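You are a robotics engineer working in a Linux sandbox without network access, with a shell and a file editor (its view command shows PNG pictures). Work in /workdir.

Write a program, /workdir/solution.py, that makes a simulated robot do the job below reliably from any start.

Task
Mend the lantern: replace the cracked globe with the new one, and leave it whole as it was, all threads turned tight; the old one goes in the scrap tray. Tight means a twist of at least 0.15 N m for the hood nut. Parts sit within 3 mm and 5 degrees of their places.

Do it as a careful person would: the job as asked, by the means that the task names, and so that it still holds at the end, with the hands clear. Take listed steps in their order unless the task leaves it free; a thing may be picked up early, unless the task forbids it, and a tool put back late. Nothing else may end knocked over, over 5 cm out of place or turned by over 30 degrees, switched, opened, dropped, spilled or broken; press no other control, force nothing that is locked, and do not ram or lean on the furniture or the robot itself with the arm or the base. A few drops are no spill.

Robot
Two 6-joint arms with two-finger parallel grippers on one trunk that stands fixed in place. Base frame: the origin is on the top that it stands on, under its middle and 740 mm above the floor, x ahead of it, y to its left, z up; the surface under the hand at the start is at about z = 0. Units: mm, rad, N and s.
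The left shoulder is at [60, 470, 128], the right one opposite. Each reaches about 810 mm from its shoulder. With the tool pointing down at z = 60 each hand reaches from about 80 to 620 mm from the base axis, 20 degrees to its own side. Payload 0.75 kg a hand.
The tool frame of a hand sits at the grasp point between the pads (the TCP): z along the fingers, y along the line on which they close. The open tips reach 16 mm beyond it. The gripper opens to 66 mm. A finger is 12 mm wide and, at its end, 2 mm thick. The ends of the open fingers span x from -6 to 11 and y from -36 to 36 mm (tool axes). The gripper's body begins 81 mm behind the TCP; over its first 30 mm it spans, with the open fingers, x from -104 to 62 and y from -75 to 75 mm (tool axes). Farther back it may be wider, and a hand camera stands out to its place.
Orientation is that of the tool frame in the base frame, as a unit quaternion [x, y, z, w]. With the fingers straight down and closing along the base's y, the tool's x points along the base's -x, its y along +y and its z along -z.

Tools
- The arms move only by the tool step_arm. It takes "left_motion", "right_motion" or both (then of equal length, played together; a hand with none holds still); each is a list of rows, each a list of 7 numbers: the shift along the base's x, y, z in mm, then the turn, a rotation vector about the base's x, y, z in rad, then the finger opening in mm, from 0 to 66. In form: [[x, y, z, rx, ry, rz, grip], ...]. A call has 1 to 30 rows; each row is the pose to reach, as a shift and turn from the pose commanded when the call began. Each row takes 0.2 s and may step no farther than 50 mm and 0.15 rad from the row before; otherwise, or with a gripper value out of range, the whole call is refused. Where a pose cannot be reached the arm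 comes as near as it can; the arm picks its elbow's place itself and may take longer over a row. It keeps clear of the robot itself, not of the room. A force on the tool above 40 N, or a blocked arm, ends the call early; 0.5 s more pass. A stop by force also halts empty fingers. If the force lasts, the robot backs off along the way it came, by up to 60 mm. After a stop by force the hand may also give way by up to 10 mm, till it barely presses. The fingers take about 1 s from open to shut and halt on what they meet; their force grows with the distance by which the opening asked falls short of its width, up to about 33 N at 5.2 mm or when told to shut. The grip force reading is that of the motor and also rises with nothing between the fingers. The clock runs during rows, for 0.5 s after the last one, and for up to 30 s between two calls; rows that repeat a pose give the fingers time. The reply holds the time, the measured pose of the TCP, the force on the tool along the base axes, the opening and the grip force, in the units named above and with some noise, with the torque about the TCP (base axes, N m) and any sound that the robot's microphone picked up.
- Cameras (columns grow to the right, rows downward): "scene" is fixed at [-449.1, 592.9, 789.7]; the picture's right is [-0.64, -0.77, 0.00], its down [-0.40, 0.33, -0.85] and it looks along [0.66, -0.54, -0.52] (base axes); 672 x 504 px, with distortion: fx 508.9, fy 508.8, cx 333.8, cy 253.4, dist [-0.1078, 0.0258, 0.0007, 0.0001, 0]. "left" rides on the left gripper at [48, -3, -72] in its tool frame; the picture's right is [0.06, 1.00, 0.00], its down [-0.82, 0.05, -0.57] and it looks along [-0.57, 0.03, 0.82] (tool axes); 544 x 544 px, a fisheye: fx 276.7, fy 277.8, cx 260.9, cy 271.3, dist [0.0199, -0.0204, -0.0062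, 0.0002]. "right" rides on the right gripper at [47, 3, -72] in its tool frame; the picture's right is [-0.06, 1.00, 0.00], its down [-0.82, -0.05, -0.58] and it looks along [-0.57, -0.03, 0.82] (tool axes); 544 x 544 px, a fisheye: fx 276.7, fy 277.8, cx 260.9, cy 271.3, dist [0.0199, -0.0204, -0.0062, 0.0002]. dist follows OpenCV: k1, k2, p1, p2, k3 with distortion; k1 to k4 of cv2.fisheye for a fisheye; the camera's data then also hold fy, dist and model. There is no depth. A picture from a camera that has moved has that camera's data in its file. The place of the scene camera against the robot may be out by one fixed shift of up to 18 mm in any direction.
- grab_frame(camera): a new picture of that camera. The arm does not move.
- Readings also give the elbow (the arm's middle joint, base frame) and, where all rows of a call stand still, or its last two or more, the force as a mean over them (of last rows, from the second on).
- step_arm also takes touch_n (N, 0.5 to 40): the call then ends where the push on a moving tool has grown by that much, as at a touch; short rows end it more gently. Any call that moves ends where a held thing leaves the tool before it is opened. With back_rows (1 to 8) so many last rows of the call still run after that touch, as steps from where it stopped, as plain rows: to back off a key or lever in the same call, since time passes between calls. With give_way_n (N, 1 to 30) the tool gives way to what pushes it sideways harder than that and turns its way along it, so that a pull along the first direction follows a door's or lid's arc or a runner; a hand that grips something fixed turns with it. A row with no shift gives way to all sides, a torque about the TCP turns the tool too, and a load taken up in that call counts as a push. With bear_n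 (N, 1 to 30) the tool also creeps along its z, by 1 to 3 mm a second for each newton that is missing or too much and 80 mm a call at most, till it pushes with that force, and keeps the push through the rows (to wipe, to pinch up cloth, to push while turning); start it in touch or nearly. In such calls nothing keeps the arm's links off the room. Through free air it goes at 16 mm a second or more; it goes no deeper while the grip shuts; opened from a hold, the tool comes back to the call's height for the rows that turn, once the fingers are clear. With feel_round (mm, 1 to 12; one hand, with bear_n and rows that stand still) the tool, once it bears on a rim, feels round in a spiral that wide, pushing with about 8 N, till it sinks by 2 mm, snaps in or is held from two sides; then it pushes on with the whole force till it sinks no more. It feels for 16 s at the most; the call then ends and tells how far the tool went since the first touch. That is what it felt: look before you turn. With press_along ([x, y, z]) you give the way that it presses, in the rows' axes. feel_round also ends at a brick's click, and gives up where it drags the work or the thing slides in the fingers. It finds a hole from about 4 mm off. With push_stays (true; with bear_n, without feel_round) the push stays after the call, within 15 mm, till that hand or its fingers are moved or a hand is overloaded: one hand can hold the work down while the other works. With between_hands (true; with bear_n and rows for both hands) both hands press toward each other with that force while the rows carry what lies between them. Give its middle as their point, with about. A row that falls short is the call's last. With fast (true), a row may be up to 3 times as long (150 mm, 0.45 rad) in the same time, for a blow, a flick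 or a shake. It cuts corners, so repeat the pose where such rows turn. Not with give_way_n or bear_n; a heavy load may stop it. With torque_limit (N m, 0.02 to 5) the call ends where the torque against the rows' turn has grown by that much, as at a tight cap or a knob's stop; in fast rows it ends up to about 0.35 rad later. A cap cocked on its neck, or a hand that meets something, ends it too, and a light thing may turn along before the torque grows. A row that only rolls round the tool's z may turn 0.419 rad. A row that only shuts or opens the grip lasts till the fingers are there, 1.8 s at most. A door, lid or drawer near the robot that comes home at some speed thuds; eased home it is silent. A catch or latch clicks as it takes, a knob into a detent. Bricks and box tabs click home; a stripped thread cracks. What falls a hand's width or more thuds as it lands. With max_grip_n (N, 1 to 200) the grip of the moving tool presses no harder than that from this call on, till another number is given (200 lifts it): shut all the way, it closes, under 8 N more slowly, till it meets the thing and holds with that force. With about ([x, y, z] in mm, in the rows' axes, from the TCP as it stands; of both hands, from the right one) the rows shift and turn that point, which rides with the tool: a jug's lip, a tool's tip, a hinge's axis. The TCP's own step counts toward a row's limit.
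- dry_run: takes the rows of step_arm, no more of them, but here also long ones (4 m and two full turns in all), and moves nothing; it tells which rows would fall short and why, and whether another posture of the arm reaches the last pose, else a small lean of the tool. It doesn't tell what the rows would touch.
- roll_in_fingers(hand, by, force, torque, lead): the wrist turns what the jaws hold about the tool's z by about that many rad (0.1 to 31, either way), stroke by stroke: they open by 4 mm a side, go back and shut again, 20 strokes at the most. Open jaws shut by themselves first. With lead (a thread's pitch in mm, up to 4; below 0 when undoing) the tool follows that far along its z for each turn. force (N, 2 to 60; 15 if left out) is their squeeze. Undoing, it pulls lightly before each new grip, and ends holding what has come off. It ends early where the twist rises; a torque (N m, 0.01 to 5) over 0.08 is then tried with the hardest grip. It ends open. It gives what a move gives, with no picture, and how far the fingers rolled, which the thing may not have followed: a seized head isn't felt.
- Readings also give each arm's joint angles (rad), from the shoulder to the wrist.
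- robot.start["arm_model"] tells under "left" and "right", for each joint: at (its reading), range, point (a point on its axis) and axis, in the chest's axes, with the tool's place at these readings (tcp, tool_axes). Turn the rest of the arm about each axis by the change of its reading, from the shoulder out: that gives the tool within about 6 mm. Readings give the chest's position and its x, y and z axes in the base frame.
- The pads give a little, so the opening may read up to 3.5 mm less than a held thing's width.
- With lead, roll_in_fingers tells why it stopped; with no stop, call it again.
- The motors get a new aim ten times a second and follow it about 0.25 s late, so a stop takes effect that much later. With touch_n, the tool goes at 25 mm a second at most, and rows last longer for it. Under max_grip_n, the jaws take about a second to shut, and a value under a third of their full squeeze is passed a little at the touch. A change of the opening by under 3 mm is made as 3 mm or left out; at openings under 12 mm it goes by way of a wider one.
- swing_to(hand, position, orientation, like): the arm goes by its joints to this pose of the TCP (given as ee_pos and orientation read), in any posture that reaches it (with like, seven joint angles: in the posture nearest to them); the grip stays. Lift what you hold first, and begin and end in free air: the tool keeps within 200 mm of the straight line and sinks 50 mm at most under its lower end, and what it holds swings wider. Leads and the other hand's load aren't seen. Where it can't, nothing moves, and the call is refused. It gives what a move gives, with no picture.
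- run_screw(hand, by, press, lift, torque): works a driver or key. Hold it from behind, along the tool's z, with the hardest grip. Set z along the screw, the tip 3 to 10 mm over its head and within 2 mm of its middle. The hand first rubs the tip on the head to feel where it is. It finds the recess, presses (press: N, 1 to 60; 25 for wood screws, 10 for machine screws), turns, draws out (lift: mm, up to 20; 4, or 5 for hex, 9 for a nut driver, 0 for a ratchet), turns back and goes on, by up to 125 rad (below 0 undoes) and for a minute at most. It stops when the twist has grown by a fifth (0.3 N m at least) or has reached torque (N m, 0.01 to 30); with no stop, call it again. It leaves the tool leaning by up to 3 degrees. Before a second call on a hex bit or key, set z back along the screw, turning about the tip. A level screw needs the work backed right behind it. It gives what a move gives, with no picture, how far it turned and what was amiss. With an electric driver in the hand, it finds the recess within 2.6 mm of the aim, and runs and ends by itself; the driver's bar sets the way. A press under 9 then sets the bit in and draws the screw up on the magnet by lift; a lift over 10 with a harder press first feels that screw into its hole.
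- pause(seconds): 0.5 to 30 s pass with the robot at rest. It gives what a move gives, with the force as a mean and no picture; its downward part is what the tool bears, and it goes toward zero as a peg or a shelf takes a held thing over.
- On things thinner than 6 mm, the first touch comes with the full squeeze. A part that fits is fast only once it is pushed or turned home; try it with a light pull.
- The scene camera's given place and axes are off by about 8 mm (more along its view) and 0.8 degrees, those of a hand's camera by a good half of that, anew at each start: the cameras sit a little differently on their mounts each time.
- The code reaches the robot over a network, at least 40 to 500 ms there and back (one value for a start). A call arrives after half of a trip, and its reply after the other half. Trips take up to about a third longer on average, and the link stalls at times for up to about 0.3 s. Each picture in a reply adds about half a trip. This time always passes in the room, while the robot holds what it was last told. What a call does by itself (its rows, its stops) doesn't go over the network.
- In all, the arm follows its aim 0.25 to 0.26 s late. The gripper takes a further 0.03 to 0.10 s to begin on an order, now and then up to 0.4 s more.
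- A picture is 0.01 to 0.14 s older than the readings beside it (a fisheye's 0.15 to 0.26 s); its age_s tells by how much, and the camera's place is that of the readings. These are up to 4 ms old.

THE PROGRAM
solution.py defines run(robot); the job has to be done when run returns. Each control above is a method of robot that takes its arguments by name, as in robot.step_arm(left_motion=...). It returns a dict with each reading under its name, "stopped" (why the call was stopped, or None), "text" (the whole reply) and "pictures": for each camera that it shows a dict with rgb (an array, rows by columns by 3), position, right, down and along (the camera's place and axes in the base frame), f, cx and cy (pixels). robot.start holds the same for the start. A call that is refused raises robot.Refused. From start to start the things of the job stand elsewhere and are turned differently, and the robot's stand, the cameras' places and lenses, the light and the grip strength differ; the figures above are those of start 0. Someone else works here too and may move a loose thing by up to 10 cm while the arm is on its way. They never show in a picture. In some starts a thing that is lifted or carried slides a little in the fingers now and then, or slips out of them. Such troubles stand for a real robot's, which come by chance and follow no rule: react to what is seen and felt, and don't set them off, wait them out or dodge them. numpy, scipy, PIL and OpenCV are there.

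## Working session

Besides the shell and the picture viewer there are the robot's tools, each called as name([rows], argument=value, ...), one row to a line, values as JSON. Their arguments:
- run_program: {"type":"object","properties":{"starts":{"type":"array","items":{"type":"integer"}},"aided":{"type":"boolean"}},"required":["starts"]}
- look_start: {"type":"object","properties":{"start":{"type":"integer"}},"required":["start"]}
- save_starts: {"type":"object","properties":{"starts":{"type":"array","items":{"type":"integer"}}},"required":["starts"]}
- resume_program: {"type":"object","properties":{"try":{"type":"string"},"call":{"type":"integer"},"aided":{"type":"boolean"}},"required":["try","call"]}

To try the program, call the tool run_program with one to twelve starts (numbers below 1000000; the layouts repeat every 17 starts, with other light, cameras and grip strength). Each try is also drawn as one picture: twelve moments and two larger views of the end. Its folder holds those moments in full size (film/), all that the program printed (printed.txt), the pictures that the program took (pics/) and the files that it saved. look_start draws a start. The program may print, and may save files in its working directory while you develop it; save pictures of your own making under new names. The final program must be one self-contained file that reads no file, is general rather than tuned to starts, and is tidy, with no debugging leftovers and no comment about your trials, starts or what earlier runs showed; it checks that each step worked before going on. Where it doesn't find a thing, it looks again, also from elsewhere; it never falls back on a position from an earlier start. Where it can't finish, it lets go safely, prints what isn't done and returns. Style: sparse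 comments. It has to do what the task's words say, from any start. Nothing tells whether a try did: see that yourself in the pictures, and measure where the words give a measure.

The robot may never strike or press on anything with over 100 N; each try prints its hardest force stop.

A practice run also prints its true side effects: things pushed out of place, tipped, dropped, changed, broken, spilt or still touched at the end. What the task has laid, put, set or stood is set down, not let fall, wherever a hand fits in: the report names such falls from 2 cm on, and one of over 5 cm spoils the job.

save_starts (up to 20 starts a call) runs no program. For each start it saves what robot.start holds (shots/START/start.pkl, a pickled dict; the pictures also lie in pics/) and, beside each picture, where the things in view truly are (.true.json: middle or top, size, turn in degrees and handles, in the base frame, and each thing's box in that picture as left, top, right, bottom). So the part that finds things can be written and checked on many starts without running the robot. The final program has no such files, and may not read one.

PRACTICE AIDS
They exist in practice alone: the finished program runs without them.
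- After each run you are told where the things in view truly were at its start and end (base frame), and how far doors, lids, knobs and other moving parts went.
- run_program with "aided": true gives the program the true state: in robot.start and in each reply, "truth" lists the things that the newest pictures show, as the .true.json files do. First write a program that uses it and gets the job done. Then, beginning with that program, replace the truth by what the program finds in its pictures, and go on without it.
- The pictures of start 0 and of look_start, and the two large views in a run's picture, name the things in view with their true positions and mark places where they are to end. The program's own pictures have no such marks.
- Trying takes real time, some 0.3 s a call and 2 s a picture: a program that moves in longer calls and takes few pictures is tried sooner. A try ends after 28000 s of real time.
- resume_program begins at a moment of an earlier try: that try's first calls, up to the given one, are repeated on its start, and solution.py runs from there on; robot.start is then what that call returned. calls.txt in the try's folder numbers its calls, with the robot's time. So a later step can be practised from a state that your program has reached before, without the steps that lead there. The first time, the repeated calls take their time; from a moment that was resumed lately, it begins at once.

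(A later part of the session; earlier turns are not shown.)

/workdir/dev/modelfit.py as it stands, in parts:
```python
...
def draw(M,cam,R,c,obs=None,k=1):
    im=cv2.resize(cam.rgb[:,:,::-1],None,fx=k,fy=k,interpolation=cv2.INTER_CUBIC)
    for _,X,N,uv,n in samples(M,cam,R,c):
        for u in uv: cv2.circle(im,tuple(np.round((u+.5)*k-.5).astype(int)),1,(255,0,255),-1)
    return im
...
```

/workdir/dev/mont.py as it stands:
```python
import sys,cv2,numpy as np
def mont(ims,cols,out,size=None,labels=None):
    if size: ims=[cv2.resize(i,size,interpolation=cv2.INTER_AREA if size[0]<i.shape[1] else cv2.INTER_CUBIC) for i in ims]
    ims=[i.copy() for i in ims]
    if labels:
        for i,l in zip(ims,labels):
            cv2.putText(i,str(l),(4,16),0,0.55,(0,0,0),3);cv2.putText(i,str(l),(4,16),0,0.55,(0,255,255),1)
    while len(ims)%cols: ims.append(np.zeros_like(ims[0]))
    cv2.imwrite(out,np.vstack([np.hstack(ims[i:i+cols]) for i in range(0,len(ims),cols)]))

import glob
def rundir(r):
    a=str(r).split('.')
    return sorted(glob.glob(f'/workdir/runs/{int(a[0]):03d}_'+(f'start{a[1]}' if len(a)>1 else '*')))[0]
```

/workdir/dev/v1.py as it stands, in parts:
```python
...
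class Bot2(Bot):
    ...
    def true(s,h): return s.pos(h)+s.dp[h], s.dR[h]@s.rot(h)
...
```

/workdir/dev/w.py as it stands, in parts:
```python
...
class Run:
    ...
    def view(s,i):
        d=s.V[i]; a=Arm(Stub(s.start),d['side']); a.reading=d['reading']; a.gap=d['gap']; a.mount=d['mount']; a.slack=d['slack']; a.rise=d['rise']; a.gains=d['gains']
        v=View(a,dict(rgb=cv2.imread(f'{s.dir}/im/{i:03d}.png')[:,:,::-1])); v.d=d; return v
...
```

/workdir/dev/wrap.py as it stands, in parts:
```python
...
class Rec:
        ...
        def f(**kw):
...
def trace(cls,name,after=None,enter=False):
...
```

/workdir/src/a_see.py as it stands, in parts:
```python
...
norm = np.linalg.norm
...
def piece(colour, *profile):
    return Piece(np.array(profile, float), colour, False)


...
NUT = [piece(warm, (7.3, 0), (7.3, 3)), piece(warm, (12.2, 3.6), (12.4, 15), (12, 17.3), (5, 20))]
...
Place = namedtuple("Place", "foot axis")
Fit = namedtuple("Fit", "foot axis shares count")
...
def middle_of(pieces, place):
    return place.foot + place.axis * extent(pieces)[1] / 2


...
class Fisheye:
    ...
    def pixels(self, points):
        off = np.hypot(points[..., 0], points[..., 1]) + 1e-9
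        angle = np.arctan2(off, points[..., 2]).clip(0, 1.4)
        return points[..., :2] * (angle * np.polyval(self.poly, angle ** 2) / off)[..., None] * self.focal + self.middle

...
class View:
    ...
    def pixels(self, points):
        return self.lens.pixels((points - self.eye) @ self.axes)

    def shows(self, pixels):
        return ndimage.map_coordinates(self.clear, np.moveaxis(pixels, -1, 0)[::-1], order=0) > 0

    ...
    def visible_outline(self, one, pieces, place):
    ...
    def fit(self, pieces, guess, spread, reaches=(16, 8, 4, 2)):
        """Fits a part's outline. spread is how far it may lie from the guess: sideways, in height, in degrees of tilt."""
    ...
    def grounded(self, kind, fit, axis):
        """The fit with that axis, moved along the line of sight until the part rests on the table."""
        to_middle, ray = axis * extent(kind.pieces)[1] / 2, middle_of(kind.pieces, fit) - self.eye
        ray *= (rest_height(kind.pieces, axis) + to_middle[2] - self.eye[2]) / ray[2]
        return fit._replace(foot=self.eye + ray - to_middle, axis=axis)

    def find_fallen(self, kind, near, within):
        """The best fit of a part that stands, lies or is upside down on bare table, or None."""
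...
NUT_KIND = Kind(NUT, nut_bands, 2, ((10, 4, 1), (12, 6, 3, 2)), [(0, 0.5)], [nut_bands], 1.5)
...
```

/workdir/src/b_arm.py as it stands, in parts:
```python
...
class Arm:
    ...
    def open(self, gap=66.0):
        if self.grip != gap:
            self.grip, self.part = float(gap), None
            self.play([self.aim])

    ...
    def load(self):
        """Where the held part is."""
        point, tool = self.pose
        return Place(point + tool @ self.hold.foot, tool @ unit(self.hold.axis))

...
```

```bash
cd /workdir && sed -n 330,640p src/c_job.py
```

```text
                if part is not HOOD_PART:
                    self.sight_lantern(view)
                point, tilt = arm.carrying(arm.lantern + offset + UP * start)
                if apart(point, arm.pose[0]) < 0.7:
                    break
                arm.settle(point, tilt, lead=3)
            rests = arm.touch_down(part.seat)
            self.check_hold(arm)
            if rests and arm.load.foot[2] < (part.seat + part.catch) / 2:
                self.let_go(arm, 275)
                if not self.is_seated(arm, part, part.seat):
                    self.lose(part, arm.lantern)
                    raise Trouble(f"the {part.name} does not sit in its place")
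                self.fitted.append(part)
                return
            arm.draw(arm.carrying(arm.lantern + UP * clear)[0][2])
        raise Trouble(f"the {part.name} does not go on")

    def is_seated(self, arm, part, height):
        """Whether the part is seen to sit straight on the lantern, its foot at that height."""
        seat = arm.lantern + UP * height
        fit = self.look(arm).fit(part.kind.pieces, Place(seat, UP), (3, 3, 3), (10, 6, 4, 2))
        say("seated", part.name, fit.foot - seat, fit.axis[:2] / DEG, fit.shares.round(2).tolist())
        return True

    # ---- parts that have fallen or were moved

    def retrieve(self, part):
        near = self.lost[part]
        if apart(near, self.fitter.lantern) < 50 and self.take_perched(part):
            return
        arms = sorted(self.arms, key=lambda arm: apart(arm.shoulder, near))
        views = [self.views_round(arm, near, ((-20, 0), (-90, 110), (-90, -110), (70, 110), (70, -110))) for arm in arms]
        for view in chain(*views, *map(self.lookouts, arms)):
            view.hide(self.lantern_kind().pieces, Place(view.arm.lantern, UP))
            if (fit := view.find_fallen(part.kind, near, 400)) and self.inspect(part, part.middle(fit) * FLAT):
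                return
        if part is OLD_GLOBE:
            print("The cracked globe is nowhere to be seen.")
            self.scrapped = self.lost.pop(part) is not None
            return
        raise Trouble(f"the {part.name} is not in sight")

    def take_perched(self, part):
        """Takes hold of a part that has fallen onto the lantern, if it has."""
        arm, tilt = self.way_for(part, [], True) or (self.fitter, 0)
        arm.open(part.opening)
        view = next(self.views_round(arm, arm.lantern, [(-30, 0)]))
        fits = [view.follow(part.kind, Place(arm.lantern + UP * z, UP)) for z in (part.seat, part.catch, ROD_TOP)]
        fit = max(fits, key=lambda fit: fit.count)
        if not (convinces(fit, part.kind) and stands(fit) and fit.foot[2] > part.seat - 10):
            return False
        self.seize(arm, part, fit, tilt)
        arm.draw(arm.carrying(arm.lantern + UP * (ROD_TOP + 16))[0][2])
        return True

    def inspect(self, part, spot):
        """Looks closely for a lost part at a spot, and stands it up if it lies. Returns whether it was there."""
        self.places[part] = spot
        if apart(spot, self.fitter.lantern) < 140:
            self.carry_lantern(self.best_spot(self.leeway(PLAN, -99, 165), [self.fitter], SCREW_REACH, 0.2)
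                               - self.fitter.lantern)
        del self.places[part]
        arm = min(self.arms, key=lambda arm: apart(arm.shoulder, spot))
        self.take_turn(arm)
        arm.open(part.opening)
        arm.travel(spot + UP * (part.top + 75))
        view = self.look(arm)
        fit = view.find_fallen(part.kind, spot, 40)
        if not fit:
            return False
        if part is OLD_GLOBE:
            view.hide(part.kind.pieces, fit)
            self.scrapped = view.share(grey, part.middle(fit) * FLAT, 42) > 0.7
        if stands(fit) or part is OLD_GLOBE and self.scrapped:
            self.places[part] = part.middle(fit) * FLAT
            del self.lost[part]
        else:
            self.seize(arm, part, fit, 0)
            self.stand_up(arm)
        return True

    def stand_up(self, arm):
        """Swings a part that is held lying most of the way up, and lets it tip onto its foot."""
        part, roll = arm.part, np.copysign(FULL_ROLL, arm.goal[2])
        outward = unit((PLAN - arm.shoulder) * FLAT)
        spot = self.best_spot(np.minimum(self.leeway(PLAN) + 30, self.leeway(PLAN + 120 * outward)), [arm], 310)
        arm.travel(spot + 200 * UP)
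        arm.move(spot + 200 * UP, 0, roll)
        arm.move(spot + UP * (part.top + 50), -(55 if part is NUT_PART else 62) * DEG, roll)
        foot, axis = arm.load
        height = part.width / 2 * norm(axis[:2]) + part.top * max(0, -axis[2])
        arm.settle(arm.goal[0] + UP * (height + 18 - foot[2]), *arm.goal[1:], within=2)
        if not arm.touch_down(height):
            raise Trouble(f"the {part.name} does not come to rest")
        self.let_go(arm, 150)
        self.lose(part, spot)
        arm.move(spot + 200 * UP, 0, roll)

    # ---- the nut's thread

    def carry_lantern(self, way):
        """Moves the lantern by its nut or, if that is off, by the tip of its rod."""
        arm = self.fitter
        width = NUT_PART.width if NUT_PART in self.fitted else ROD_WIDTH
        arm.open(NUT_PART.opening)
        self.approach_lantern(arm)
        tilt = max(arm.tilt_for(arm.lantern + shift + 270 * UP, 0) for shift in (0, way))
        arm.move(arm.lantern + UP * 275, tilt)
        self.face_lantern(arm, (0, 0, NUT_SEAT + 17), tilt)
        if abs(arm.shut(30) - width) > 3.5:
            raise Trouble("the lantern is not between the fingers")
        point, start = arm.goal[0], arm.pose[0]
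        try:
            arm.plumb(point[2] + 20, 3)
            arm.follow([(point + 20 * UP + way * f, tilt, 0) for f in np.linspace(0, 1, int(norm(way) / 4) + 2)])
            arm.plumb(point[2], 2)
        finally:
            moved = (arm.pose[0] - start) * FLAT
            self.shifted = self.shifted + moved
            for each in self.arms:
                each.lantern = each.lantern + moved
        arm.open(NUT_PART.opening)
        arm.plumb(275)
        if not self.sight_lantern(self.look(arm)):
            raise Trouble("the lantern is not where it was put")

    def over_nut(self, arm):
        if apart(arm.goal[0], arm.lantern) > 10:
            arm.move(arm.lantern + UP * 275)
        self.face_lantern(arm, (0, 0, SCREW_HEIGHT), 0)

    def grip_nut(self, arm, roll, force, press):
        """Rolls the open hand back, shuts it on the nut and bears down, which keeps the lantern from turning along."""
        arm.roll(roll)
        if not self.sight_lantern(self.look(arm)) or apart(arm.lantern, arm.pose[0]) > 12:
            raise Trouble("the lantern has moved from under the hand")
        point = arm.lantern + UP * SCREW_HEIGHT
        for _ in range(3):
            if norm((point - arm.pose[0]) * [1, 1, 0.6]) < 1.5:
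                break
            arm.nudge(point)
        if abs(arm.shut(force) - NUT_PART.width) > 3:
            raise Trouble("the nut is not between the fingers")
        arm.plumb(arm.pose[0][2] - press)

    def free_nut(self, arm):
        arm.plumb(arm.pose[0][2] - 1)
        arm.open(SCREW_OPENING)
        arm.plumb(SCREW_HEIGHT)

    def unscrew(self):
        """First carries the lantern, if need be, just so near that the wrist can stand straight over it."""
        arm = self.fitter
        arm.open(SCREW_OPENING)
        self.approach_lantern(arm)
        if apart(arm.lantern, arm.shoulder) > SCREW_REACH:
            self.carry_lantern(arm.out(arm.lantern) * (SCREW_REACH - 15 - apart(arm.lantern, arm.shoulder)))
        self.over_nut(arm)
        self.grip_nut(arm, 0.4, 40, 10)
        arm.roll(-0.4, 0.1)
        self.free_nut(arm)
        for _ in range(UNDO_STROKES):
            self.grip_nut(arm, 2.75, 20, 5)
            arm.roll(-2.75)
            self.free_nut(arm)
        arm.roll(0)
        self.threaded, self.idle_torques = False, []

    def screw_on(self):
        arm = self.fitter
        arm.open(SCREW_OPENING)
        self.approach_lantern(arm)
        self.over_nut(arm)
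        self.threaded = True
        while len(self.idle_torques) < FREE_STROKES:
            self.grip_nut(arm, -2.6, 15, 5)
            try:
                arm.roll(2.6, 0.4 if self.idle_torques else 0.2)
            finally:
                self.idle_torques.append(arm.torque)
            self.free_nut(arm)
        for _ in range(6):
            self.grip_nut(arm, -1.5, 40, 7)
            tight = self.tighten(arm, np.median(self.idle_torques))
            self.free_nut(arm)
            if tight:
                break
        arm.roll(0)
        arm.plumb(275)
        self.tight = tight and self.sight_lantern(self.look(arm)) is not None and self.is_seated(arm, NUT_PART, NUT_SEAT)
        if not self.tight:
            self.unscrew()
            self.take(NUT_PART, [], True)
            raise Trouble("the nut did not come down tight on the hood")

    def tighten(self, arm, idle):
        """One stroke in short steps. Returns whether the twist rose far enough above that of the nut running free."""
        while arm.torque - idle < 0.09:
            if arm.goal[2] > 1.5:
                return False
            arm.roll(arm.goal[2] + 0.2)
        arm.plumb(arm.goal[0][2] - 4)
        twists = [0.0]
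        for _ in range(8):
            arm.roll(arm.goal[2] + 0.06)
            twists.append(arm.torque - idle)
            if min(twists[-2:]) > TWIST:
                return True
        return sorted(twists)[-3] > 0.8 * TWIST

    # ---- the steps

    def lay_aside(self, part):
        if arm := self.take(part, [self.room_for(self.fitter)]):
            self.set_down(arm, self.room_for(arm))

    def spot_in_tray(self, arm):
        return self.tray - 8 * arm.out(self.tray) + 4 * UP

    def scrap_old_globe(self):
        arm = self.take(OLD_GLOBE, [self.spot_in_tray(self.fitter)])
        if not arm:
            return
        self.locate_tray(arm)
        spot = self.spot_in_tray(arm)
        arm.travel(*arm.carrying(spot + 50 * UP))
        if self.look(arm).share(grey, spot, 38) < 0.7:
            raise Trouble("the scrap tray is not under the cracked globe")
        self.set_down(arm, spot)
        view = self.look(arm)
        there = view.share(sooty, spot + 35 * UP, 12) > 0.2
        say("there", view.share(sooty, spot + 35 * UP, 12))
        view.hide(GLASS, Place(spot, UP))
        self.scrapped = there and view.share(grey, spot, 38) > 0.6
        if not self.scrapped:
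            self.lose(OLD_GLOBE, spot)
            raise Trouble("the cracked globe is not seen in the tray")

    def fit(self, part):
        if arm := self.take(part, [], True):
            self.put_on(arm, part)

    def carry_back(self):
        self.carry_lantern(-self.shifted)

    def next_step(self):
        if not self.fitter:
            return self.survey
        for part in self.lost:
            return partial(self.retrieve, part)
        for arm in self.arms:
            if arm.part and arm.hold.axis[2] > -0.35:
                return partial(self.stand_up, arm)
        if NEW_GLOBE not in self.fitted:
            if self.threaded:
                return self.unscrew
            for part in (NUT_PART, HOOD_PART):
                if part not in self.places:
                    return partial(self.lay_aside, part)
            if not self.scrapped:
                return self.scrap_old_globe
        for part in (NEW_GLOBE, HOOD_PART, NUT_PART):
            if part not in self.fitted:
                return partial(self.fit, part)
        if not self.tight:
            return self.screw_on
        return self.carry_back if norm(self.shifted) > 15 else None

    def back_off(self, arm):
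        """Opens a hand that carries nothing, and brings the arm up out of the way."""
        if arm.lost_part:
            self.lose(arm.part, arm.load.foot)
            arm.part = None
        if not arm.part:
            arm.open(np.clip(arm.gap + 20, NUT_PART.opening, 66))
        if self.fitter and apart(arm.goal[0], arm.lantern) < 60:
            arm.draw(max(arm.goal[0][2], ROD_TOP + 16 + (arm.part.grasp if arm.part else 20)))
        self.park(arm)

    def mend(self):
        troubles = (Trouble, self.robot.Refused)
        for count in range(MOST_TROUBLES):
            try:
                for arm in self.arms if count else ():
                    self.back_off(arm)
                while step := self.next_step():
                    step()
                break
            except troubles as trouble:
                print(f"Setback: {trouble}.")
        for arm in self.arms * 2:
            with suppress(*troubles):
                self.back_off(arm)
                if arm.part:
                    self.set_down(arm, self.room_for(arm))
                    self.park(arm)

    def not_done(self):
        steps = [("the cracked globe is not in the scrap tray", self.scrapped)]
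        steps += [(f"the {part.name} is not on the lantern", part in self.fitted) for part in (NEW_GLOBE, HOOD_PART, NUT_PART)]
        steps += [("the nut is not tightened", self.tight), ("the lantern is not back in its place", norm(self.shifted) <= 15)]
        return [text for text, done in steps if not done]


def run(robot):
    job = Job(robot)
    job.mend()
    left = job.not_done()
    print("Not done: " + "; ".join(left) + "." if left else "The lantern is mended.")
```

```bash
cd /workdir && cat dev/wrap.py dev/resume.sh dev/tr.sh dev/p32.py dev/p33.py dev/e5.py dev/w.py dev/ed.py; ls runs | tail -30
```

```text
# ======== development wrapper
import os, pickle, time, traceback, functools
np.set_printoptions(precision=1, suppress=True, linewidth=250)
class Dev:
    tr=None; views=[]; fits=[]; depth=0; now=0.; calls=0; truth={}; job=None; drops=[]
def say(*a): print(f'{Dev.now:6.1f}'+' '*Dev.depth,*a,file=Dev.tr,flush=True)
def short(x):
    if isinstance(x,Arm): return x.side[0].upper()
    if isinstance(x,Part): return x.name
    if isinstance(x,View): return f'v{x.no}'
    if isinstance(x,Fit): return f'Fit({x.foot} tilt{x.axis[:2]/DEG} {np.array2string(x.shares,precision=2)} n{x.count})'
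    if isinstance(x,(float,np.floating)): return f'{x:.2f}'
    if isinstance(x,(tuple,list)): return '('+','.join(short(y) for y in x)+')'
    return str(x)[:80]
class Rec:
    def __init__(s,robot): s.r=robot; s.start=robot.start; s.Refused=robot.Refused; s.note(robot.start)
    def note(s,rep):
        Dev.now=rep.get('time',Dev.now)
        t=rep.get('truth') or []
        for o in (t['things'] if isinstance(t,dict) else t): Dev.truth[o['name']]=o
    def __getattr__(s,name):
        def f(**kw):
            if name=='step_arm' and Dev.drops:
                key=next(k for k in kw if k.endswith('_motion')); rows=kw[key]; arm=next(a for a in Dev.job.arms if a.side==key[:-7])
                if arm.part and arm.part.name==Dev.drops[0][0] and norm(rows[-1][:2])>90:
                    Dev.drops[0][2]-=1
                    if Dev.drops[0][2]<0:
                        k=int(Dev.drops.pop(0)[1]*len(rows)); g=min(66,arm.part.width+7)
                        s.r.step_arm(**{key:rows[:k]+[r[:6]+[g] for r in rows[k:k+3]]}); Dev.calls+=1
                        rep=s.r.step_arm(**{key:[[0,0,0,0,0,0,0]]}); Dev.calls+=1; s.note(rep); say('!! dropped at',rep[arm.side+'_ee_pos'])
                        return dict(rep,stopped='dev drop')
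            rep=getattr(s.r,name)(**kw); Dev.calls+=1; s.note(rep)
            if rep.get('stopped') or rep.get('sound'): say('!!',name,rep.get('stopped'),rep.get('sound'))
            for l in rep.get('text','').split('\n'):
                if any(w in l for w in('heard','short by')): say('!! text',l[:300])
            return rep
        return f
def state(a):
    p,R=a.pose; g=a.goal; r=a.reply; h=a.side
    return (f"goal {g[0]} t{g[1]/DEG:.0f} r{g[2]:.2f} off {(p-g[0])@a.basis(p)} rot {turn_vector(R@a.tool_frame(*g).T)@a.basis(p)/DEG} trim {a.trim} gap {a.gap}"
            f" F {r[h+'_ft_force']} Tz {r[h+'_wrist_torque'][2]} #{Dev.calls}")
def trace(cls,name,after=None,enter=False):
    fn=getattr(cls,name)
    @functools.wraps(fn)
    def w(s,*a,**k):
        if enter: say('>',name,*map(short,a),k or '')
        Dev.depth+=enter
        try: r=fn(s,*a,**k)
        finally: Dev.depth-=enter
        if after:
            m=after(s,a,r)
            if m: say(name,m)
        return r
    setattr(cls,name,w)
def _view(v,a,r):
    v.no=len(Dev.views); os.makedirs('im',exist_ok=True); cv2.imwrite(f'im/{v.no:03d}.png',a[1]['rgb'][:,:,::-1])
    Dev.views.append(dict(side=v.arm.side,reading=v.reading,gap=v.gap,gains=v.arm.gains,time=Dev.now,truth={k:(o.get('centre',o.get('top')),o.get('tilt'),o.get('yaw')) for k,o in Dev.truth.items()},fits=[],held=(v.arm.part.name,tuple(v.arm.hold)) if v.arm.part else None)); _upd(v,a,r)
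def _upd(v,a,r):
    if hasattr(v,'no'): Dev.views[v.no].update(mount=v.arm.mount,slack=v.arm.slack,rise=v.arm.rise)
def _name(p): return next(k for k,x in globals().items() if x is p)
def _fit(v,a,r): Dev.views[v.no]['fits'].append((_name(a[0]),tuple(a[1]),a[2:],tuple(r)))
def _tr(n):
    o=Dev.truth.get(n); return f"true {o.get('centre',o.get('top'))} tilt {o.get('tilt')}" if o else ''
def install():
    trace(View,'__init__',_view); trace(View,'update',_upd); trace(View,'fit',_fit)
    trace(View,'find',lambda v,a,r:f'v{v.no} {_name(a[0])} {short(r)}')
    trace(View,'find_fallen',lambda v,a,r:f'v{v.no} {_name(a[0])} {short(r)} {r and r.axis}')
    trace(View,'find_tray',lambda v,a,r:f'v{v.no} {short(r)} {_tr("scrap tray")}')
    trace(Arm,'take_bearing',lambda s,a,r:f'{s.side[0]} slack {s.slack/DEG} rise {s.rise:.1f} lantern {s.lantern[:2]} {_tr("cracked globe")}')
    for n in('follow','roll','shut','open'): trace(Arm,n,lambda s,a,r:s.side[0]+' '+state(s))
    for n in('settle','draw','travel'): trace(Arm,n,None,True)
    trace(Job,'check_hold',lambda s,a,r:f'v{len(Dev.views)-1} {short(Fit(*max(Dev.views[-1]["fits"],key=lambda f:f[3][3])[3]))} hold {a[0].hold and a[0].hold.foot} {a[0].hold and np.array(a[0].hold.axis)/DEG}')
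    for n,f in list(vars(Job).items()):
        if callable(f) and n not in('__init__','look','lookouts','views_round','leeway','best_spot','not_done','check_hold','sight_lantern','locate','take_turn','lantern_kind','holder','next_step','spot_in_tray','mend','approach_lantern'):
            trace(Job,n,(lambda s,a,r:short(r)) if n in('room_for','way_for') else None,True)
    trace(Arm,'touch_down',lambda s,a,r:f'{r} foot {s.load.foot} lantern {s.lantern[:2]}')
    trace(Job,'next_step',lambda s,a,r:checkpoint(s,r))
    trace(Job,'__init__',lambda s,a,r:setattr(Dev,'job',s))
    ti=Trouble.__init__
    Trouble.__init__=lambda s,m:(say('!! TROUBLE',m),ti(s,m))[1]
    fm=fit_mount
    def fm2(*a):
        r=fm(*a); say('mount',r[1]); return r
    globals()['fit_mount']=fm2
def job_state(j):
    nm=lambda p:p and p.name
    A=[{k:(nm(v) if k=='part' else tuple(v) if isinstance(v,Place) else v) for k,v in vars(a).items() if k not in('robot','lens','reply')} for a in j.arms]
    J={k:v for k,v in vars(j).items() if k not in('arms','robot')}
    J.update(fitter=j.fitter and j.arms.index(j.fitter),fitted=[p.name for p in j.fitted],places={p.name:v for p,v in j.places.items()},lost={p.name:v for p,v in j.lost.items()})
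    return dict(A=A,J=J,calls=Dev.calls,start=Dev.start)
def checkpoint(j,r):
    if j.fitter: pickle.dump(job_state(j),open(f'ck_{Dev.calls}.pkl','wb'))
    f=getattr(r,'func',r); return f'CK {Dev.calls} {f and f.__name__} {short(getattr(r,"args",""))}'
def resumed(robot,S):
    now=robot.start; robot.start=S['start']; j=Job(robot); P={p.name:p for p in(NUT_PART,HOOD_PART,OLD_GLOBE,NEW_GLOBE)}; P[None]=None
    for a,d in zip(j.arms,S['A']):
        vars(a).update(d); a.part=P[d['part']]; a.hold=d['hold'] and Place(*d['hold'])
    J=S['J']; vars(j).update(J); j.fitter=j.arms[J['fitter']]; j.fitted=[P[n] for n in J['fitted']]; j.places={P[n]:v for n,v in J['places'].items()}; j.lost={P[n]:v for n,v in J.get('lost',{}).items()}
    Dev.calls=S['calls']; Dev.start=S['start']
    return j
RESUME=None
real_run=run
def run(robot):
    Dev.tr=open('trace.txt','w'); install(); t0=time.time()
    st=dict(robot.start); st['pictures']={c:dict(p,rgb=p['rgb'][:2,:2]) for c,p in (st.get('pictures') or {}).items()}; Dev.start=st
    if RESUME:
        import base64,zlib; S=pickle.loads(zlib.decompress(base64.b64decode(RESUME))); r=Rec(robot); j=resumed(r,S); st=Dev.start
        Job.__init__=lambda s,robot:vars(s).update(vars(j)) or setattr(Dev,'job',s)
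    try: real_run(Rec(robot))
    except Exception as e:
        say(traceback.format_exc()); print('FAILED',repr(e)[:300])
    finally:
        pickle.dump(dict(start=st,views=Dev.views),open('log.pkl','wb')); print(f'sim {Dev.now:.0f} real {time.time()-t0:.0f} calls {Dev.calls} views {len(Dev.views)}')
# usage: resume.sh RUN.START CALLS [probe]
cd /workdir; bash dev/build.sh; d=$(ls -d runs/$(printf %03d ${1%.*})_start${1#*.})
[ -n "$3" ] && cat dev/$3.py >> solution.py
python3 -c "
import base64,zlib;print('RESUME=',repr(base64.b64encode(zlib.compress(open('$d/ck_$2.pkl','rb').read()))))" >> solution.py
# usage: tr.sh RUN.START from to [pattern]
d=$(ls -d /workdir/runs/$(printf %03d ${1%.*})_start${1#*.}); awk -v a=$2 -v b=$3 '$1+0>=a && $1+0<=b' $d/trace.txt | grep -vE "> (travel|settle|way_for|room_for|lay_aside|put_back)" | grep -E "${4:-.}" | sed -E -e 's/ +/ /g' -e 's/\[ /[/g' -e 's/ \]/]/g' -e "s/ F \[[^]]*\]/${F:+&}/" -e 's/ #[0-9]+$//' -e 's/ r0.00//' -e 's/follow //' -e 's/goal //' | cut -c1-${W:-170}
def _r(self,part):
    self.robot.pause(seconds=3)
    for a in self.arms:
        for v in islice(self.lookouts(a),3): pass
    t=Dev.truth[{'nut':'hood nut','hood':'lantern hood'}.get(part.name,part.name)]; p=np.array(t['centre'],float)*FLAT; print(t['name'],t['centre'],t['tilt'],t['yaw'])
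    a=min(self.arms,key=lambda a:apart(a.shoulder,p))
    for v in self.views_round(a,p,((-20,0),(-90,110))): pass
    if self.leeway(p[None])[0]>-25:
        a.travel(p+150*UP); a.look(); a.move(p+110*UP,0,1.5); a.look()
    raise KeyError('end')
Job.retrieve=_r
_run=run
def run(robot):
    rng=np.random.default_rng(int(abs(robot.start['right_ee_pos'][1]*1000+robot.start['left_ee_pos'][0]*10)))
    k=rng.integers(5); Dev.drops=[[['hood','hood','cracked globe','new globe','new globe'][k],rng.uniform(0.08,0.5) if k<3 else rng.uniform(.2,.9),0]]; print(Dev.drops); _run(robot)
def _m(self):
    t=dict(centre=[-36.0, -314.0, 12.0],yaw=-29); p=np.array(t['centre'])*FLAT; a=self.arms[0]; a.open(46)
    a.travel(p+100*UP); a.look()
    for r in (-2.5,-1.2,0,0.7,1.9,2.9):
        for z in (95,50):
            a.move(p+z*UP,0,r); a.look()
    a.move(p+100*UP)
Job.mend=_m
import sys; A=sys.argv[1:]; sys.argv=['x']
exec(open('/workdir/dev/w.py').read())
C={'29.52':(NUT_KIND,208,-138,'D'),'29.53':(NUT_KIND,135,-183,'U'),'29.57':(NUT_KIND,125,-375,'D'),'29.58':(NUT_KIND,-36,-314,'L'),'30.58':(NUT_KIND,-36,-314,'L'),'29.60':(NUT_KIND,176,-448,'L'),'29.62':(NUT_KIND,-96,-116,'L'),'29.65':(NUT_KIND,0,-3000,'-'),
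'31.68':(NUT_KIND,-149,-403,'U'),'31.69':(OLD_KIND,201,28,'L'),'31.71':(NEW_KIND,380,-377,'L'),'31.78':(NEW_KIND,-23,-255,'L'),'31.73':(HOOD_KIND,438,-155,'U'),'31.76':(HOOD_KIND,247,-250,'U'),'31.81':(HOOD_KIND,24,-72,'S'),'31.83':(HOOD_KIND,150,-60,'D'),'31.74':(OLD_KIND,213,49,'U')}
for r,(K,x,y,st) in C.items():
    if A and r not in A: continue
    R=Run(r); out=[]; t0=time.time(); n=0
    T=[float(l.split()[0]) for l in open(R.dir+'/trace.txt') if '> retrieve' in l] or [0]
    ck=pickle.load(open(max(glob.glob(rundir('29.58' if r=='30.58' else r)+'/ck_*'),key=lambda f:int(f.split('_')[-1][:-4])),'rb'))
    for i in range(R.n):
        if R.V[i]['time']<=T[0]: continue
        v=R.view(i); v.hide(HOODED_LANTERN+TUBE,Place(ck['A'][v.arm.side=='left']['lantern'],UP)); f=v.find_fallen(K,TABLE_MIDDLE*.6,560); n+=1
        vis=v.shows(v.pixels(np.array([[x,y,12.]])))[0]; d=norm(v.eye-[x,y,12])
        if f:
            e=middle_of(K.pieces,f)[:2]-[x,y]; s='U' if f.axis[2]>.5 else 'D' if f.axis[2]<-.5 else f'L{np.arctan2(f.axis[1],f.axis[0])/DEG:.0f}'
            out.append(f"{i}/{d:.0f}:{s}"+(f'({norm(e):.0f})' if norm(e)<40 else f' FALSE{(e+[x,y]).round()}')+f'{f.shares.max():.1f}')
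        elif vis and d<560: out.append(f'{i}/{d:.0f}:miss')
    print(r,st,f'{(time.time()-t0)/n:.1f}s',*out,flush=True)
exec(open('/workdir/dev/off.py').read()); exec(compile(open('/workdir/src/c_job.py').read(),'c_job','exec'))
class Run:
    def __init__(s,r):
        s.dir=rundir(r); L=pickle.load(open(s.dir+'/log.pkl','rb')); s.V=L['views']; s.start=L['start']; s.n=len(s.V)
    def view(s,i):
        d=s.V[i]; a=Arm(Stub(s.start),d['side']); a.reading=d['reading']; a.gap=d['gap']; a.mount=d['mount']; a.slack=d['slack']; a.rise=d['rise']; a.gains=d['gains']
        v=View(a,dict(rgb=cv2.imread(f'{s.dir}/im/{i:03d}.png')[:,:,::-1])); v.d=d; return v
    def pic(s,i,k=1,crop=None):
        v=s.view(i); F=v.d['fits']; best={}
        for n,g,a,f in F:
            if n not in best or f[3]>best[n][3]: best[n]=f
        im=draw(v,[(globals()[n],Fit(*f)) for n,f in best.items() if f[3]>0 and n in globals()],k)
        if crop: x,y,w=[c*k for c in crop]; im=im[y:y+w,x:x+w]
        return im
if __name__=='__main__' and len(sys.argv)>2 and sys.argv[0].endswith('w.py'):
    items=[]
    for a in sys.argv[2:]:
        r,idx=a.split(':'); R=Run(r); items+=[(R,i%R.n,f'{r}:{i%R.n}') for i in np.atleast_1d(eval(idx)) if i<R.n]
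    o=[int(x) for x in sys.argv[1].split(',')]
    mont([R.pic(i,2,o[2:] or None) for R,i,_ in items],o[0],'/workdir/view/a.png',size=(o[1],o[1]),labels=[l for *_,l in items])
def sub(f,*pairs):
    f='/workdir/src/'+f+'.py' if '/' not in f else f; s=open(f).read()
    for a,b in zip(pairs[::2],pairs[1::2]):
        assert s.count(a)==1,(s.count(a),a)
        s=s.replace(a,b)
    open(f,'w').write(s)
def between(f,a,b,new):
    f='/workdir/src/'+f+'.py'; s=open(f).read(); i=s.index(a); j=s.index(b,i) if b else len(s)
    open(f,'w').write(s[:i]+new+s[j:])
026_start47
026_start49
026_start50
027_start37
028_start37
029_start51
029_start52
029_start53
029_start54
029_start56
029_start57
029_start58
029_start60
029_start61
029_start62
029_start65
029_start66
030_start58
031_start68
031_start69
031_start70
031_start71
031_start73
031_start74
031_start75
031_start76
031_start78
031_start79
031_start81
031_start83
```

```bash
cd /workdir && grep -h " seated " runs/026_*/trace.txt | sed -E 's/ +/ /g' | sort -k3,3 | cut -c1-110; grep -h " there " runs/026_*/trace.txt | cut -c1-50 | tr '\n' ' '; cat dev/off.py | head -40; cat dev/e2.py
```

```text
 515.2 seated hood [-0.8 -1.3 2.4] [ 0.2 -0.1] [1.0, 0.0]
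 524.8 seated hood [0. 0.4 1.9] [-0. -0.6] [1.0, 0.0]
 551.1 seated hood [-0.5 -1.7 1.3] [ 0.1 -0.3] [1.0, 0.0]
 606.8 seated hood [ 0.5 -1.4 2.5] [-0.1 -0.4] [0.99, 0.0]
 651.0 seated hood [-1.3 -1.2 2.7] [-0.8 -0.7] [1.0, 0.0]
 665.0 seated hood [-0.4 -1.4 2.6] [-0.4 -0.4] [1.0, 0.0]
 698.1 seated hood [ 0.9 -0.8 1.5] [-0.3 -0.7] [0.94, 0.0]
 714.8 seated hood [-0.3 -0.3 1.4] [-0.5 0.4] [1.0, 0.0]
 737.3 seated hood [ 0.8 -0.6 3. ] [-0.3 -0.3] [1.0, 0.0]
 446.1 seated new globe [ 2.5 2.1 -3.3] [-0.8 -0.4] [0.56, 0.76]
 460.1 seated new globe [ 1.8 0.6 -3.7] [-0.7 -0.6] [0.5, 0.8]
 472.7 seated new globe [ 0. 0.6 -3. ] [-1.1 -0.7] [0.6, 0.77]
 525.4 seated new globe [-0.3 1.9 -3.1] [-0.7 -0.8] [0.36, 0.79]
 527.8 seated new globe [ 1.7 2.4 -3.2] [-0.9 -0.4] [0.4, 0.77]
 566.6 seated new globe [ 1.7 0. -4. ] [-0.7 0.3] [0.58, 0.67]
 581.3 seated new globe [ 2.6 1.7 -3.8] [-0.7 -0.7] [0.58, 0.75]
 628.0 seated new globe [-1.2 0.9 -2.4] [-0.4 -0.2] [0.49, 0.74]
 654.1 seated new globe [ 1.2 -2.3 -3.4] [-0.3 0.5] [0.52, 0.81]
 581.6 seated nut [-1.7 -2.1 0.8] [0. 0.8] [0.21]
 613.8 seated nut [-0.9 -1.7 0.8] [-1.8 -0.3] [0.41]
 621.2 seated nut [-1. -3.8 1. ] [-1.1 0.7] [0.31]
 739.6 seated nut [-1.9 -2.2 4.6] [0.9 1.8] [0.18]
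 741.8 seated nut [-0.4 -0.6 0.8] [-0.2 0.3] [0.25]
 742.8 seated nut [-0.2 -2.3 1.9] [0.2 0.7] [0.25]
 743.1 seated nut [-0.2 -0.3 5.2] [1.4 1.8] [0.17]
 767.6 seated nut [-1.2 1.2 -0.1] [-0. -0.3] [0.43]
 771.8 seated nut [-1.1 -1.6 6.8] [0.7 2.6] [0.15]
 806.1 seated nut [-2. -1.7 0.6] [-1. -0.6] [0.46]
 807.4 seated nut [-0.9 -1.2 8.4] [1.2 2.6] [0.15]
 818.0 seated nut [ 0.3 -2.7 6.2] [0.4 2.3] [0.15]
 923.2 seated nut [-0.2 -0.5 5. ] [1.3 1.7] [0.16]
 929.5 seated nut [-0.4 -1.3 4.5] [1. 1.7] [0.16]
 937.0 seated nut [0.2 0.5 5.6] [1.3 1.9] [0.16]
 954.1 seated nut [ 0. -0.3 5.4] [ 0.8 -2.1] [0.17]
 973.3 seated nut [-0.5 -1.5 4.3] [1.1 1.9] [0.16]
1005.0 seated nut [-1. 0.5 6.5] [-0.2 2.6] [0.17]
 432.3  there 0.5964297612508138  355.6  there 0.0  536.1  there 0.0  414.4  there 0.0  435.4  there 0.09407603740692139  438.8  there 0.9160645802815756  376.6  there 0.5844065348307291  476.4  there 0.40171550114949545  383.1  there 0.36437810262044273 import sys,glob,json,pickle,time; sys.path.insert(0,'/workdir/dev')
from mont import *
for f in ('a_see','b_arm'): exec(compile(open(f'/workdir/src/{f}.py').read(),f,'exec'))
np.set_printoptions(precision=2, suppress=True, linewidth=200)
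class Stub:
    Refused=KeyError
    def __init__(s,start): s.start=start
def shot(s): return pickle.load(open(f'/workdir/shots/{s}/start.pkl','rb'))
def truths(s):
    T={}
    for c in('scene','left','right'):
        for o in json.load(open(f'/workdir/shots/{s}/pics/000_{c}.true.json'))['things']: T.setdefault(o['name'],np.array(o.get('centre',o.get('top')),float))
    return T
def loadlog(r):
    L=pickle.load(open(rundir(r)+'/log.pkl','rb'))
    for d in L:
        for p in (d.get('pictures') or {}).values():
            if isinstance(p['rgb'],str): p['rgb']=cv2.imread(rundir(r)+'/'+p['rgb'])[:,:,::-1].copy()
    return L
def draw(v,items,k=2,mask=False):
    im=cv2.resize(v.image.clip(0,255).astype(np.uint8)[:,:,::-1],None,fx=k,fy=k,interpolation=cv2.INTER_CUBIC)
    if mask: im[cv2.resize(v.clear,None,fx=k,fy=k)==0,0]=120
    for pieces,place in items:
        for one in pieces:
            if one.colour is None: continue
            sp,_=v.visible_outline(one,pieces,place)
            for p in v.pixels(sp): cv2.circle(im,tuple((((p+.5)*k-.5)*16).astype(int).tolist()),14,(255,0,255),-1,cv2.LINE_AA,4)
    return im
import sys; sys.argv=['x']
exec(open('/workdir/dev/w.py').read())
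import glob
items=[]
for d in sorted(glob.glob('/workdir/runs/02[36]_start*')):
    r=f"{int(d.split('/')[-1][:3])}.{d.split('start')[1]}"
    try: R=Run(r)
    except Exception as e: continue
    n=0
    for i,dd in enumerate(R.V):
        t=dd['truth'].get('cracked globe')
        if t and t[0][2]<42 and not dd['held'] and apart(np.array(t[0]),dd['reading'][0])<150 and n<6:
            items.append((r,i,R,np.array(t[0],float))); n+=1
print(len(items))
def test(lo,hi):
    def s2(c):
        r, g, b = np.moveaxis(c, -1, 0)
        return ramp((r - b) / (r + 15), lo, hi)
    sooty.__code__=eval(f'lambda c: ramp((c[...,0]-c[...,2])/(c[...,0]+15),{lo},{hi})').__code__
    out=[]
    for r,i,R,t in items:
        v=R.view(i); f=v.find(OLD_KIND,t*FLAT+[4,3,0],130)
        out.append(f'{r}:{i} z{v.tcp[2]:.0f} '+('None' if not f else f'{f.shares[0]:.2f} {(f.foot+35*f.axis-t).round().astype(int)}'))
    return out
for row in zip(test(.04,.19),test(.02,.12),test(.03,.14)): print(row[0].ljust(38),*[x.split(' ',2)[2].ljust(22) for x in row[1:]])
```

```bash
cd /workdir && cat > dev/g1.py <<'E'
import sys; A=sys.argv[1:]; sys.argv=['x']
exec(open('/workdir/dev/w.py').read())
C={'30.58':(-36,-314),'29.52':(208,-138),'29.53':(135,-183),'29.57':(125,-375),'29.60':(176,-448),'29.62':(-96,-116),'31.68':(-149,-403)}
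ims=[];lab=[]
for r,(x,y) in C.items():
    R=Run(r); T=[float(l.split()[0]) for l in open(R.dir+'/trace.txt') if '> retrieve' in l] or [0]
    c=[]
    for i in range(R.n):
        if R.V[i]['time']<=T[0]: continue
        v=R.view(i); p=np.array([[x,y,12.]]); d=norm(v.eye-p[0]); px=v.pixels(p)[0]
        if v.shows(px[None])[0]: c.append((d,i,v,px))
    c.sort(key=lambda t:t[0])
    for d,i,v,px in c[:13 if r=='30.58' else 2]:
        w=int(277*32/d); im=cv2.getRectSubPix(v.image.clip(0,255).astype(np.uint8)[:,:,::-1],(2*w,2*w),tuple(map(float,px)))
        ims.append(cv2.resize(im,(200,200),interpolation=cv2.INTER_CUBIC)); lab.append(f'{r}:{i} d{d:.0f}')
mont(ims,7,'/workdir/view/a.png',size=(200,200),labels=lab)
E
python3 dev/g1.py
```

```text
(no output)
```

View /workdir/view/a.png

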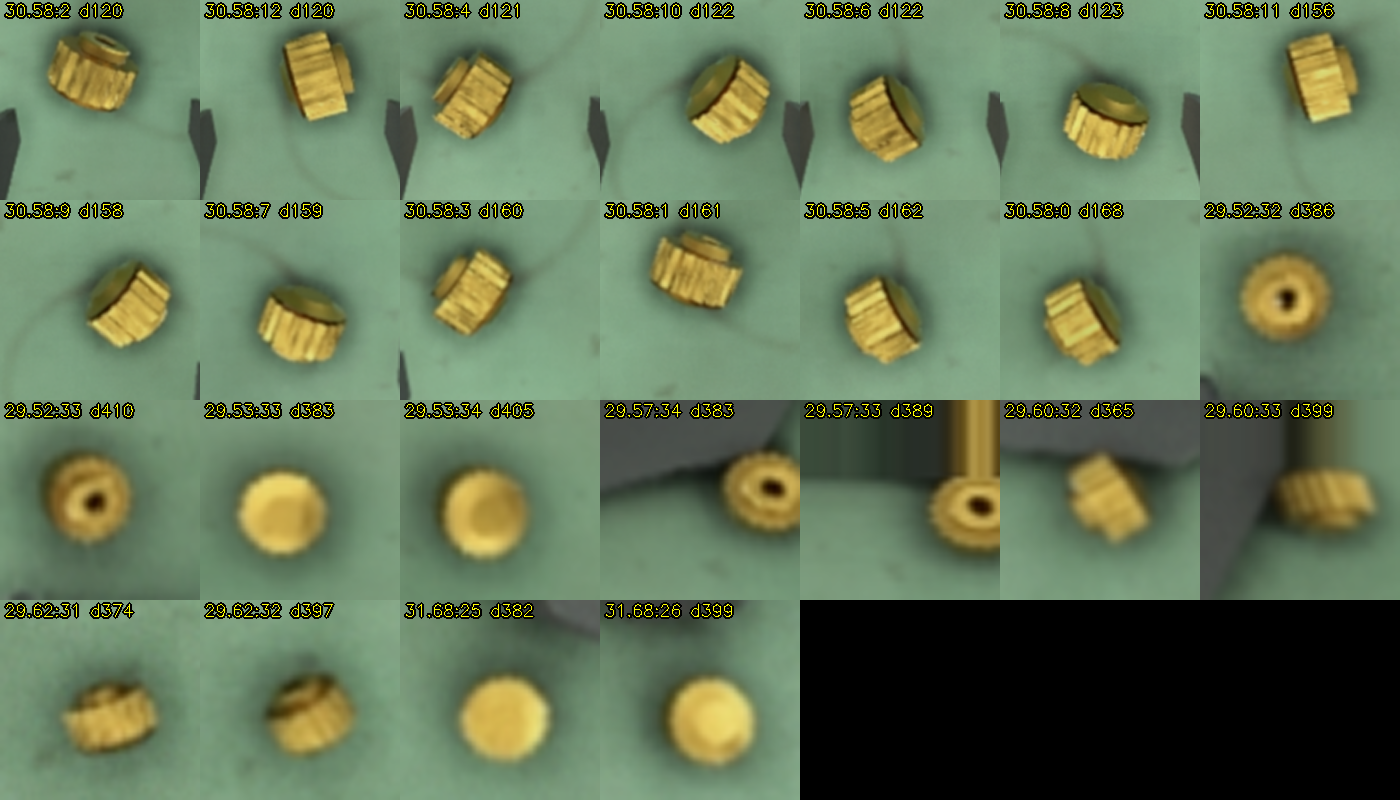

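```bash
cd /workdir && cat > dev/g2.py <<'E'
import sys; A=sys.argv[1:]; sys.argv=['x']
exec(open('/workdir/dev/w.py').read())
R=Run('30.58'); ims=[];lab=[]
for i in (2,12,4,10,6,8,11):
    v=R.view(i); f=v.find_fallen(NUT_KIND,np.array([-36.,-314,0]),40); m=middle_of(NUT,f); ax=f.axis*np.sign(f.axis[1])
    for s in (1,-1):
        g=v.fit(NUT,Place(m-10*s*ax,s*ax),(3,3,6),(6,4,2)); k=8
        im=draw(v,[(NUT,g)],k); px=v.pixels(m[None])[0]*k; w=int(277*22/norm(v.eye-m)*k)
        im=cv2.getRectSubPix(im,(2*w,2*w),tuple(map(float,px))); im=cv2.resize(im,(280,280),interpolation=cv2.INTER_AREA)
        for one in NUT:
            sp,_=v.visible_outline(one,NUT,g)
            for p in v.pixels(sp): cv2.circle(im,tuple((((p+.5)*k-px+w)*140/w).astype(int).tolist()),2,(255,0,255),-1)
        ims.append(im); lab.append(f'{i} {s} {g.shares.round(2)} {g.count}')
        print(i,s,g.axis,middle_of(NUT,g),g.shares,g.count)
mont(ims[::2][:5]+ims[1::2][:5]+ims[10:],5,'/workdir/view/a.png',size=(280,280),labels=lab[::2][:5]+lab[1::2][:5]+lab[10:])
E
python3 dev/g2.py
```

```text
2 1 [ 0.53  0.85 -0.06] [ -36.44 -303.11   13.06] [0.88 0.75] 40
2 -1 [-0.52 -0.85  0.03] [ -36.71 -303.68   12.8 ] [0.92 0.86] 49
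12 1 [0.46 0.89 0.02] [ -37.3  -304.46   11.96] [0.82 0.67] 38
12 -1 [-0.44 -0.9  -0.01] [ -37.85 -304.13   13.55] [0.64 0.71] 39
4 1 [0.44 0.9  0.02] [ -37.86 -304.4     8.13] [0.9  0.51] 30
4 -1 [-0.42 -0.9   0.11] [ -34.79 -304.95   13.58] [0.62 0.69] 37
10 1 [0.49 0.87 0.06] [ -37.68 -305.66   12.38] [0.73 0.67] 36
10 -1 [-0.5  -0.86 -0.08] [ -38.57 -306.18   14.39] [0.62 0.81] 40
6 1 [0.62 0.78 0.08] [ -34.78 -307.27   14.36] [0.38 0.73] 35
6 -1 [-0.57 -0.82 -0.07] [ -35.33 -306.53   12.51] [0.8 0.8] 41
8 1 [0.5  0.86 0.08] [ -36.73 -306.36   12.12] [0.89 0.85] 43
8 -1 [-0.53 -0.84 -0.1 ] [ -36.93 -307.64   14.03] [0.  0.9] 38
11 1 [0.5  0.86 0.01] [ -36.54 -304.31   13.01] [0.69 0.84] 35
11 -1 [-0.49 -0.87 -0.02] [ -36.76 -304.31   13.88] [0.92 0.76] 37
```

View /workdir/view/a.png

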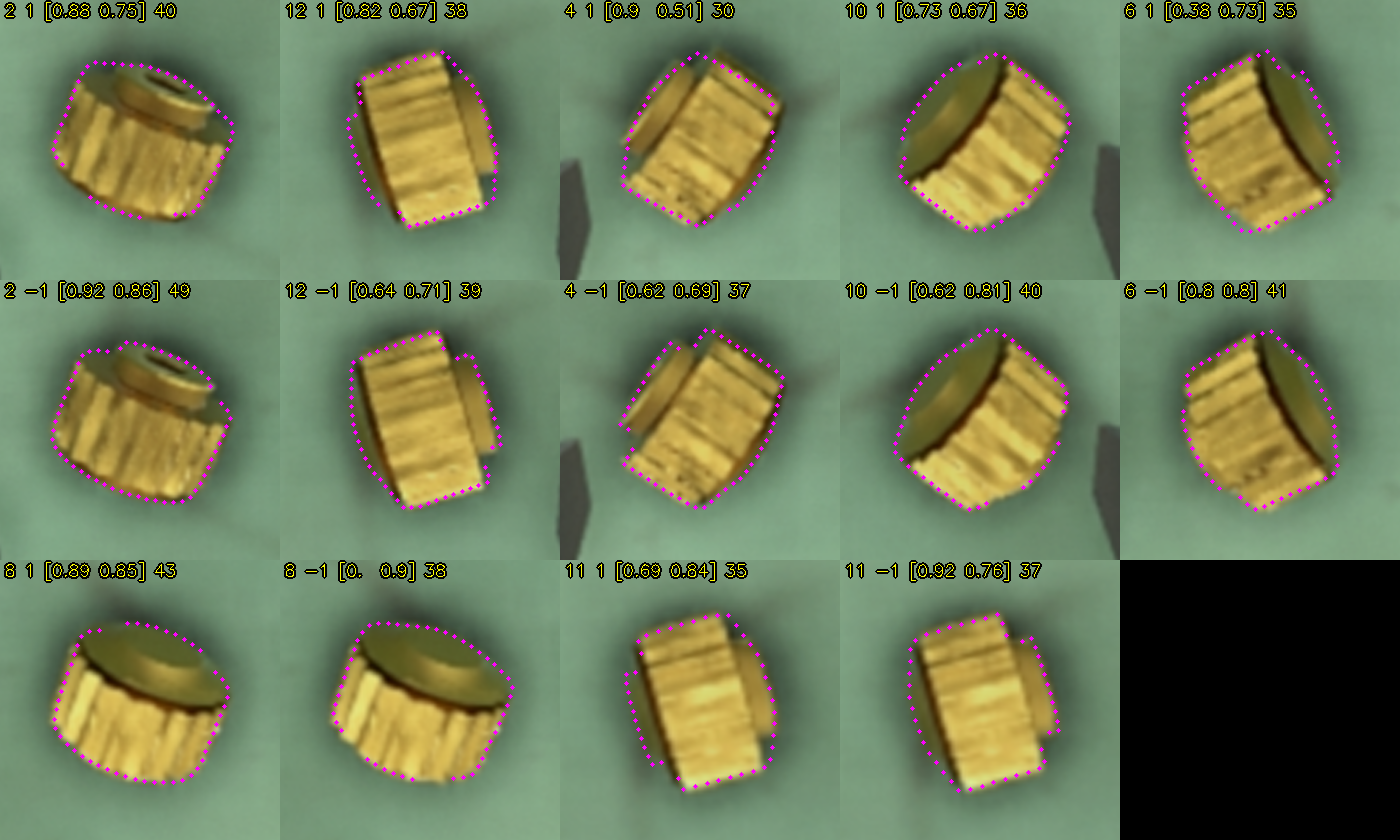

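```bash
cd /workdir && python3 - <<'E'
import json,glob
for f in glob.glob('shots/5/pics/*.true.json')[:3]:
    for o in json.load(open(f))['things']:
        if 'nut' in o['name']: print(o)
E
cat > dev/g3.py <<'E'
import sys; A=sys.argv[1:]; sys.argv=['x']
exec(open('/workdir/dev/w.py').read())
R=Run('30.58'); V=[]
for i in range(13):
    v=R.view(i); f=v.find_fallen(NUT_KIND,np.array([-36.,-314,0]),40); V.append((v,middle_of(NUT,f),-f.axis*np.sign(f.axis[1])))
def mk(p): return [piece(warm,(p[0],0),(p[0],p[1]-.6)),piece(warm,(p[2],p[1]),(p[2],p[3]),(p[4],p[5]),(p[6],p[7]))]
def ev(p,s=1):
    N=mk(p); F=[v.fit(N,v.grounded(NUT_KIND._replace(pieces=N),Fit(m-p[7]/2*s*a,s*a,0,0),s*a),(2,2,5),(6,4,2)) for v,m,a in V]
    return F
def sc(p): return np.mean([f.shares@[.3,.7] for f in ev(p)])
p=np.array([7.3,3.8,12.2,16,11.6,16.6,5,18.6]); best=sc(p)
for st in (.6,.3):
  for it in range(2):
    for k in range(8):
        for d in (st,-st):
            q=p.copy(); q[k]+=d; s=sc(q)
            if s>best: p,best=q,s
    print(p,best,flush=True)
print([(a.count,b.count) for a,b in zip(ev(p),ev(p,-1))])
E
python3 dev/g3.py
```

```text
{'name': 'hood nut', 'centre': [243.0, -139.0, 232.0], 'size': [25.0, 24.0, 20.0], 'yaw': -68.0, 'tilt': 0, 'foot_top_z': [222.0, 242.0], 'box': [286, 243, 300, 258]}
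{'name': 'hood nut', 'centre': [243.0, -139.0, 232.0], 'size': [25.0, 24.0, 20.0], 'yaw': -68.0, 'tilt': 0, 'foot_top_z': [222.0, 242.0], 'box': [483, 145, 516, 184]}
{'name': 'hood nut', 'centre': [243.0, -139.0, 232.0], 'size': [25.0, 24.0, 20.0], 'yaw': -68.0, 'tilt': 0, 'foot_top_z': [222.0, 242.0]}
[ 7.3  4.4 12.2 15.4 11.  16.   5.6 19.2] 0.8085309865329331
[ 7.3  3.8 12.2 15.4 11.  16.   5.6 19.2] 0.8097639833262408
[ 7.3  3.8 11.9 15.4 11.  16.   5.3 19.2] 0.820120832076734
[ 7.3  3.8 11.9 15.4 10.7 16.   5.3 19.2] 0.8271378783059391
[(np.int64(34), np.int64(32)), (np.int64(31), np.int64(22)), (np.int64(50), np.int64(43)), (np.int64(34), np.int64(30)), (np.int64(39), np.int64(28)), (np.int64(31), np.int64(33)), (np.int64(42), np.int64(38)), (np.int64(35), np.int64(35)), (np.int64(37), np.int64(42)), (np.int64(34), np.int64(30)), (np.int64(43), np.int64(41)), (np.int64(39), np.int64(32)), (np.int64(47), np.int64(36))]
```

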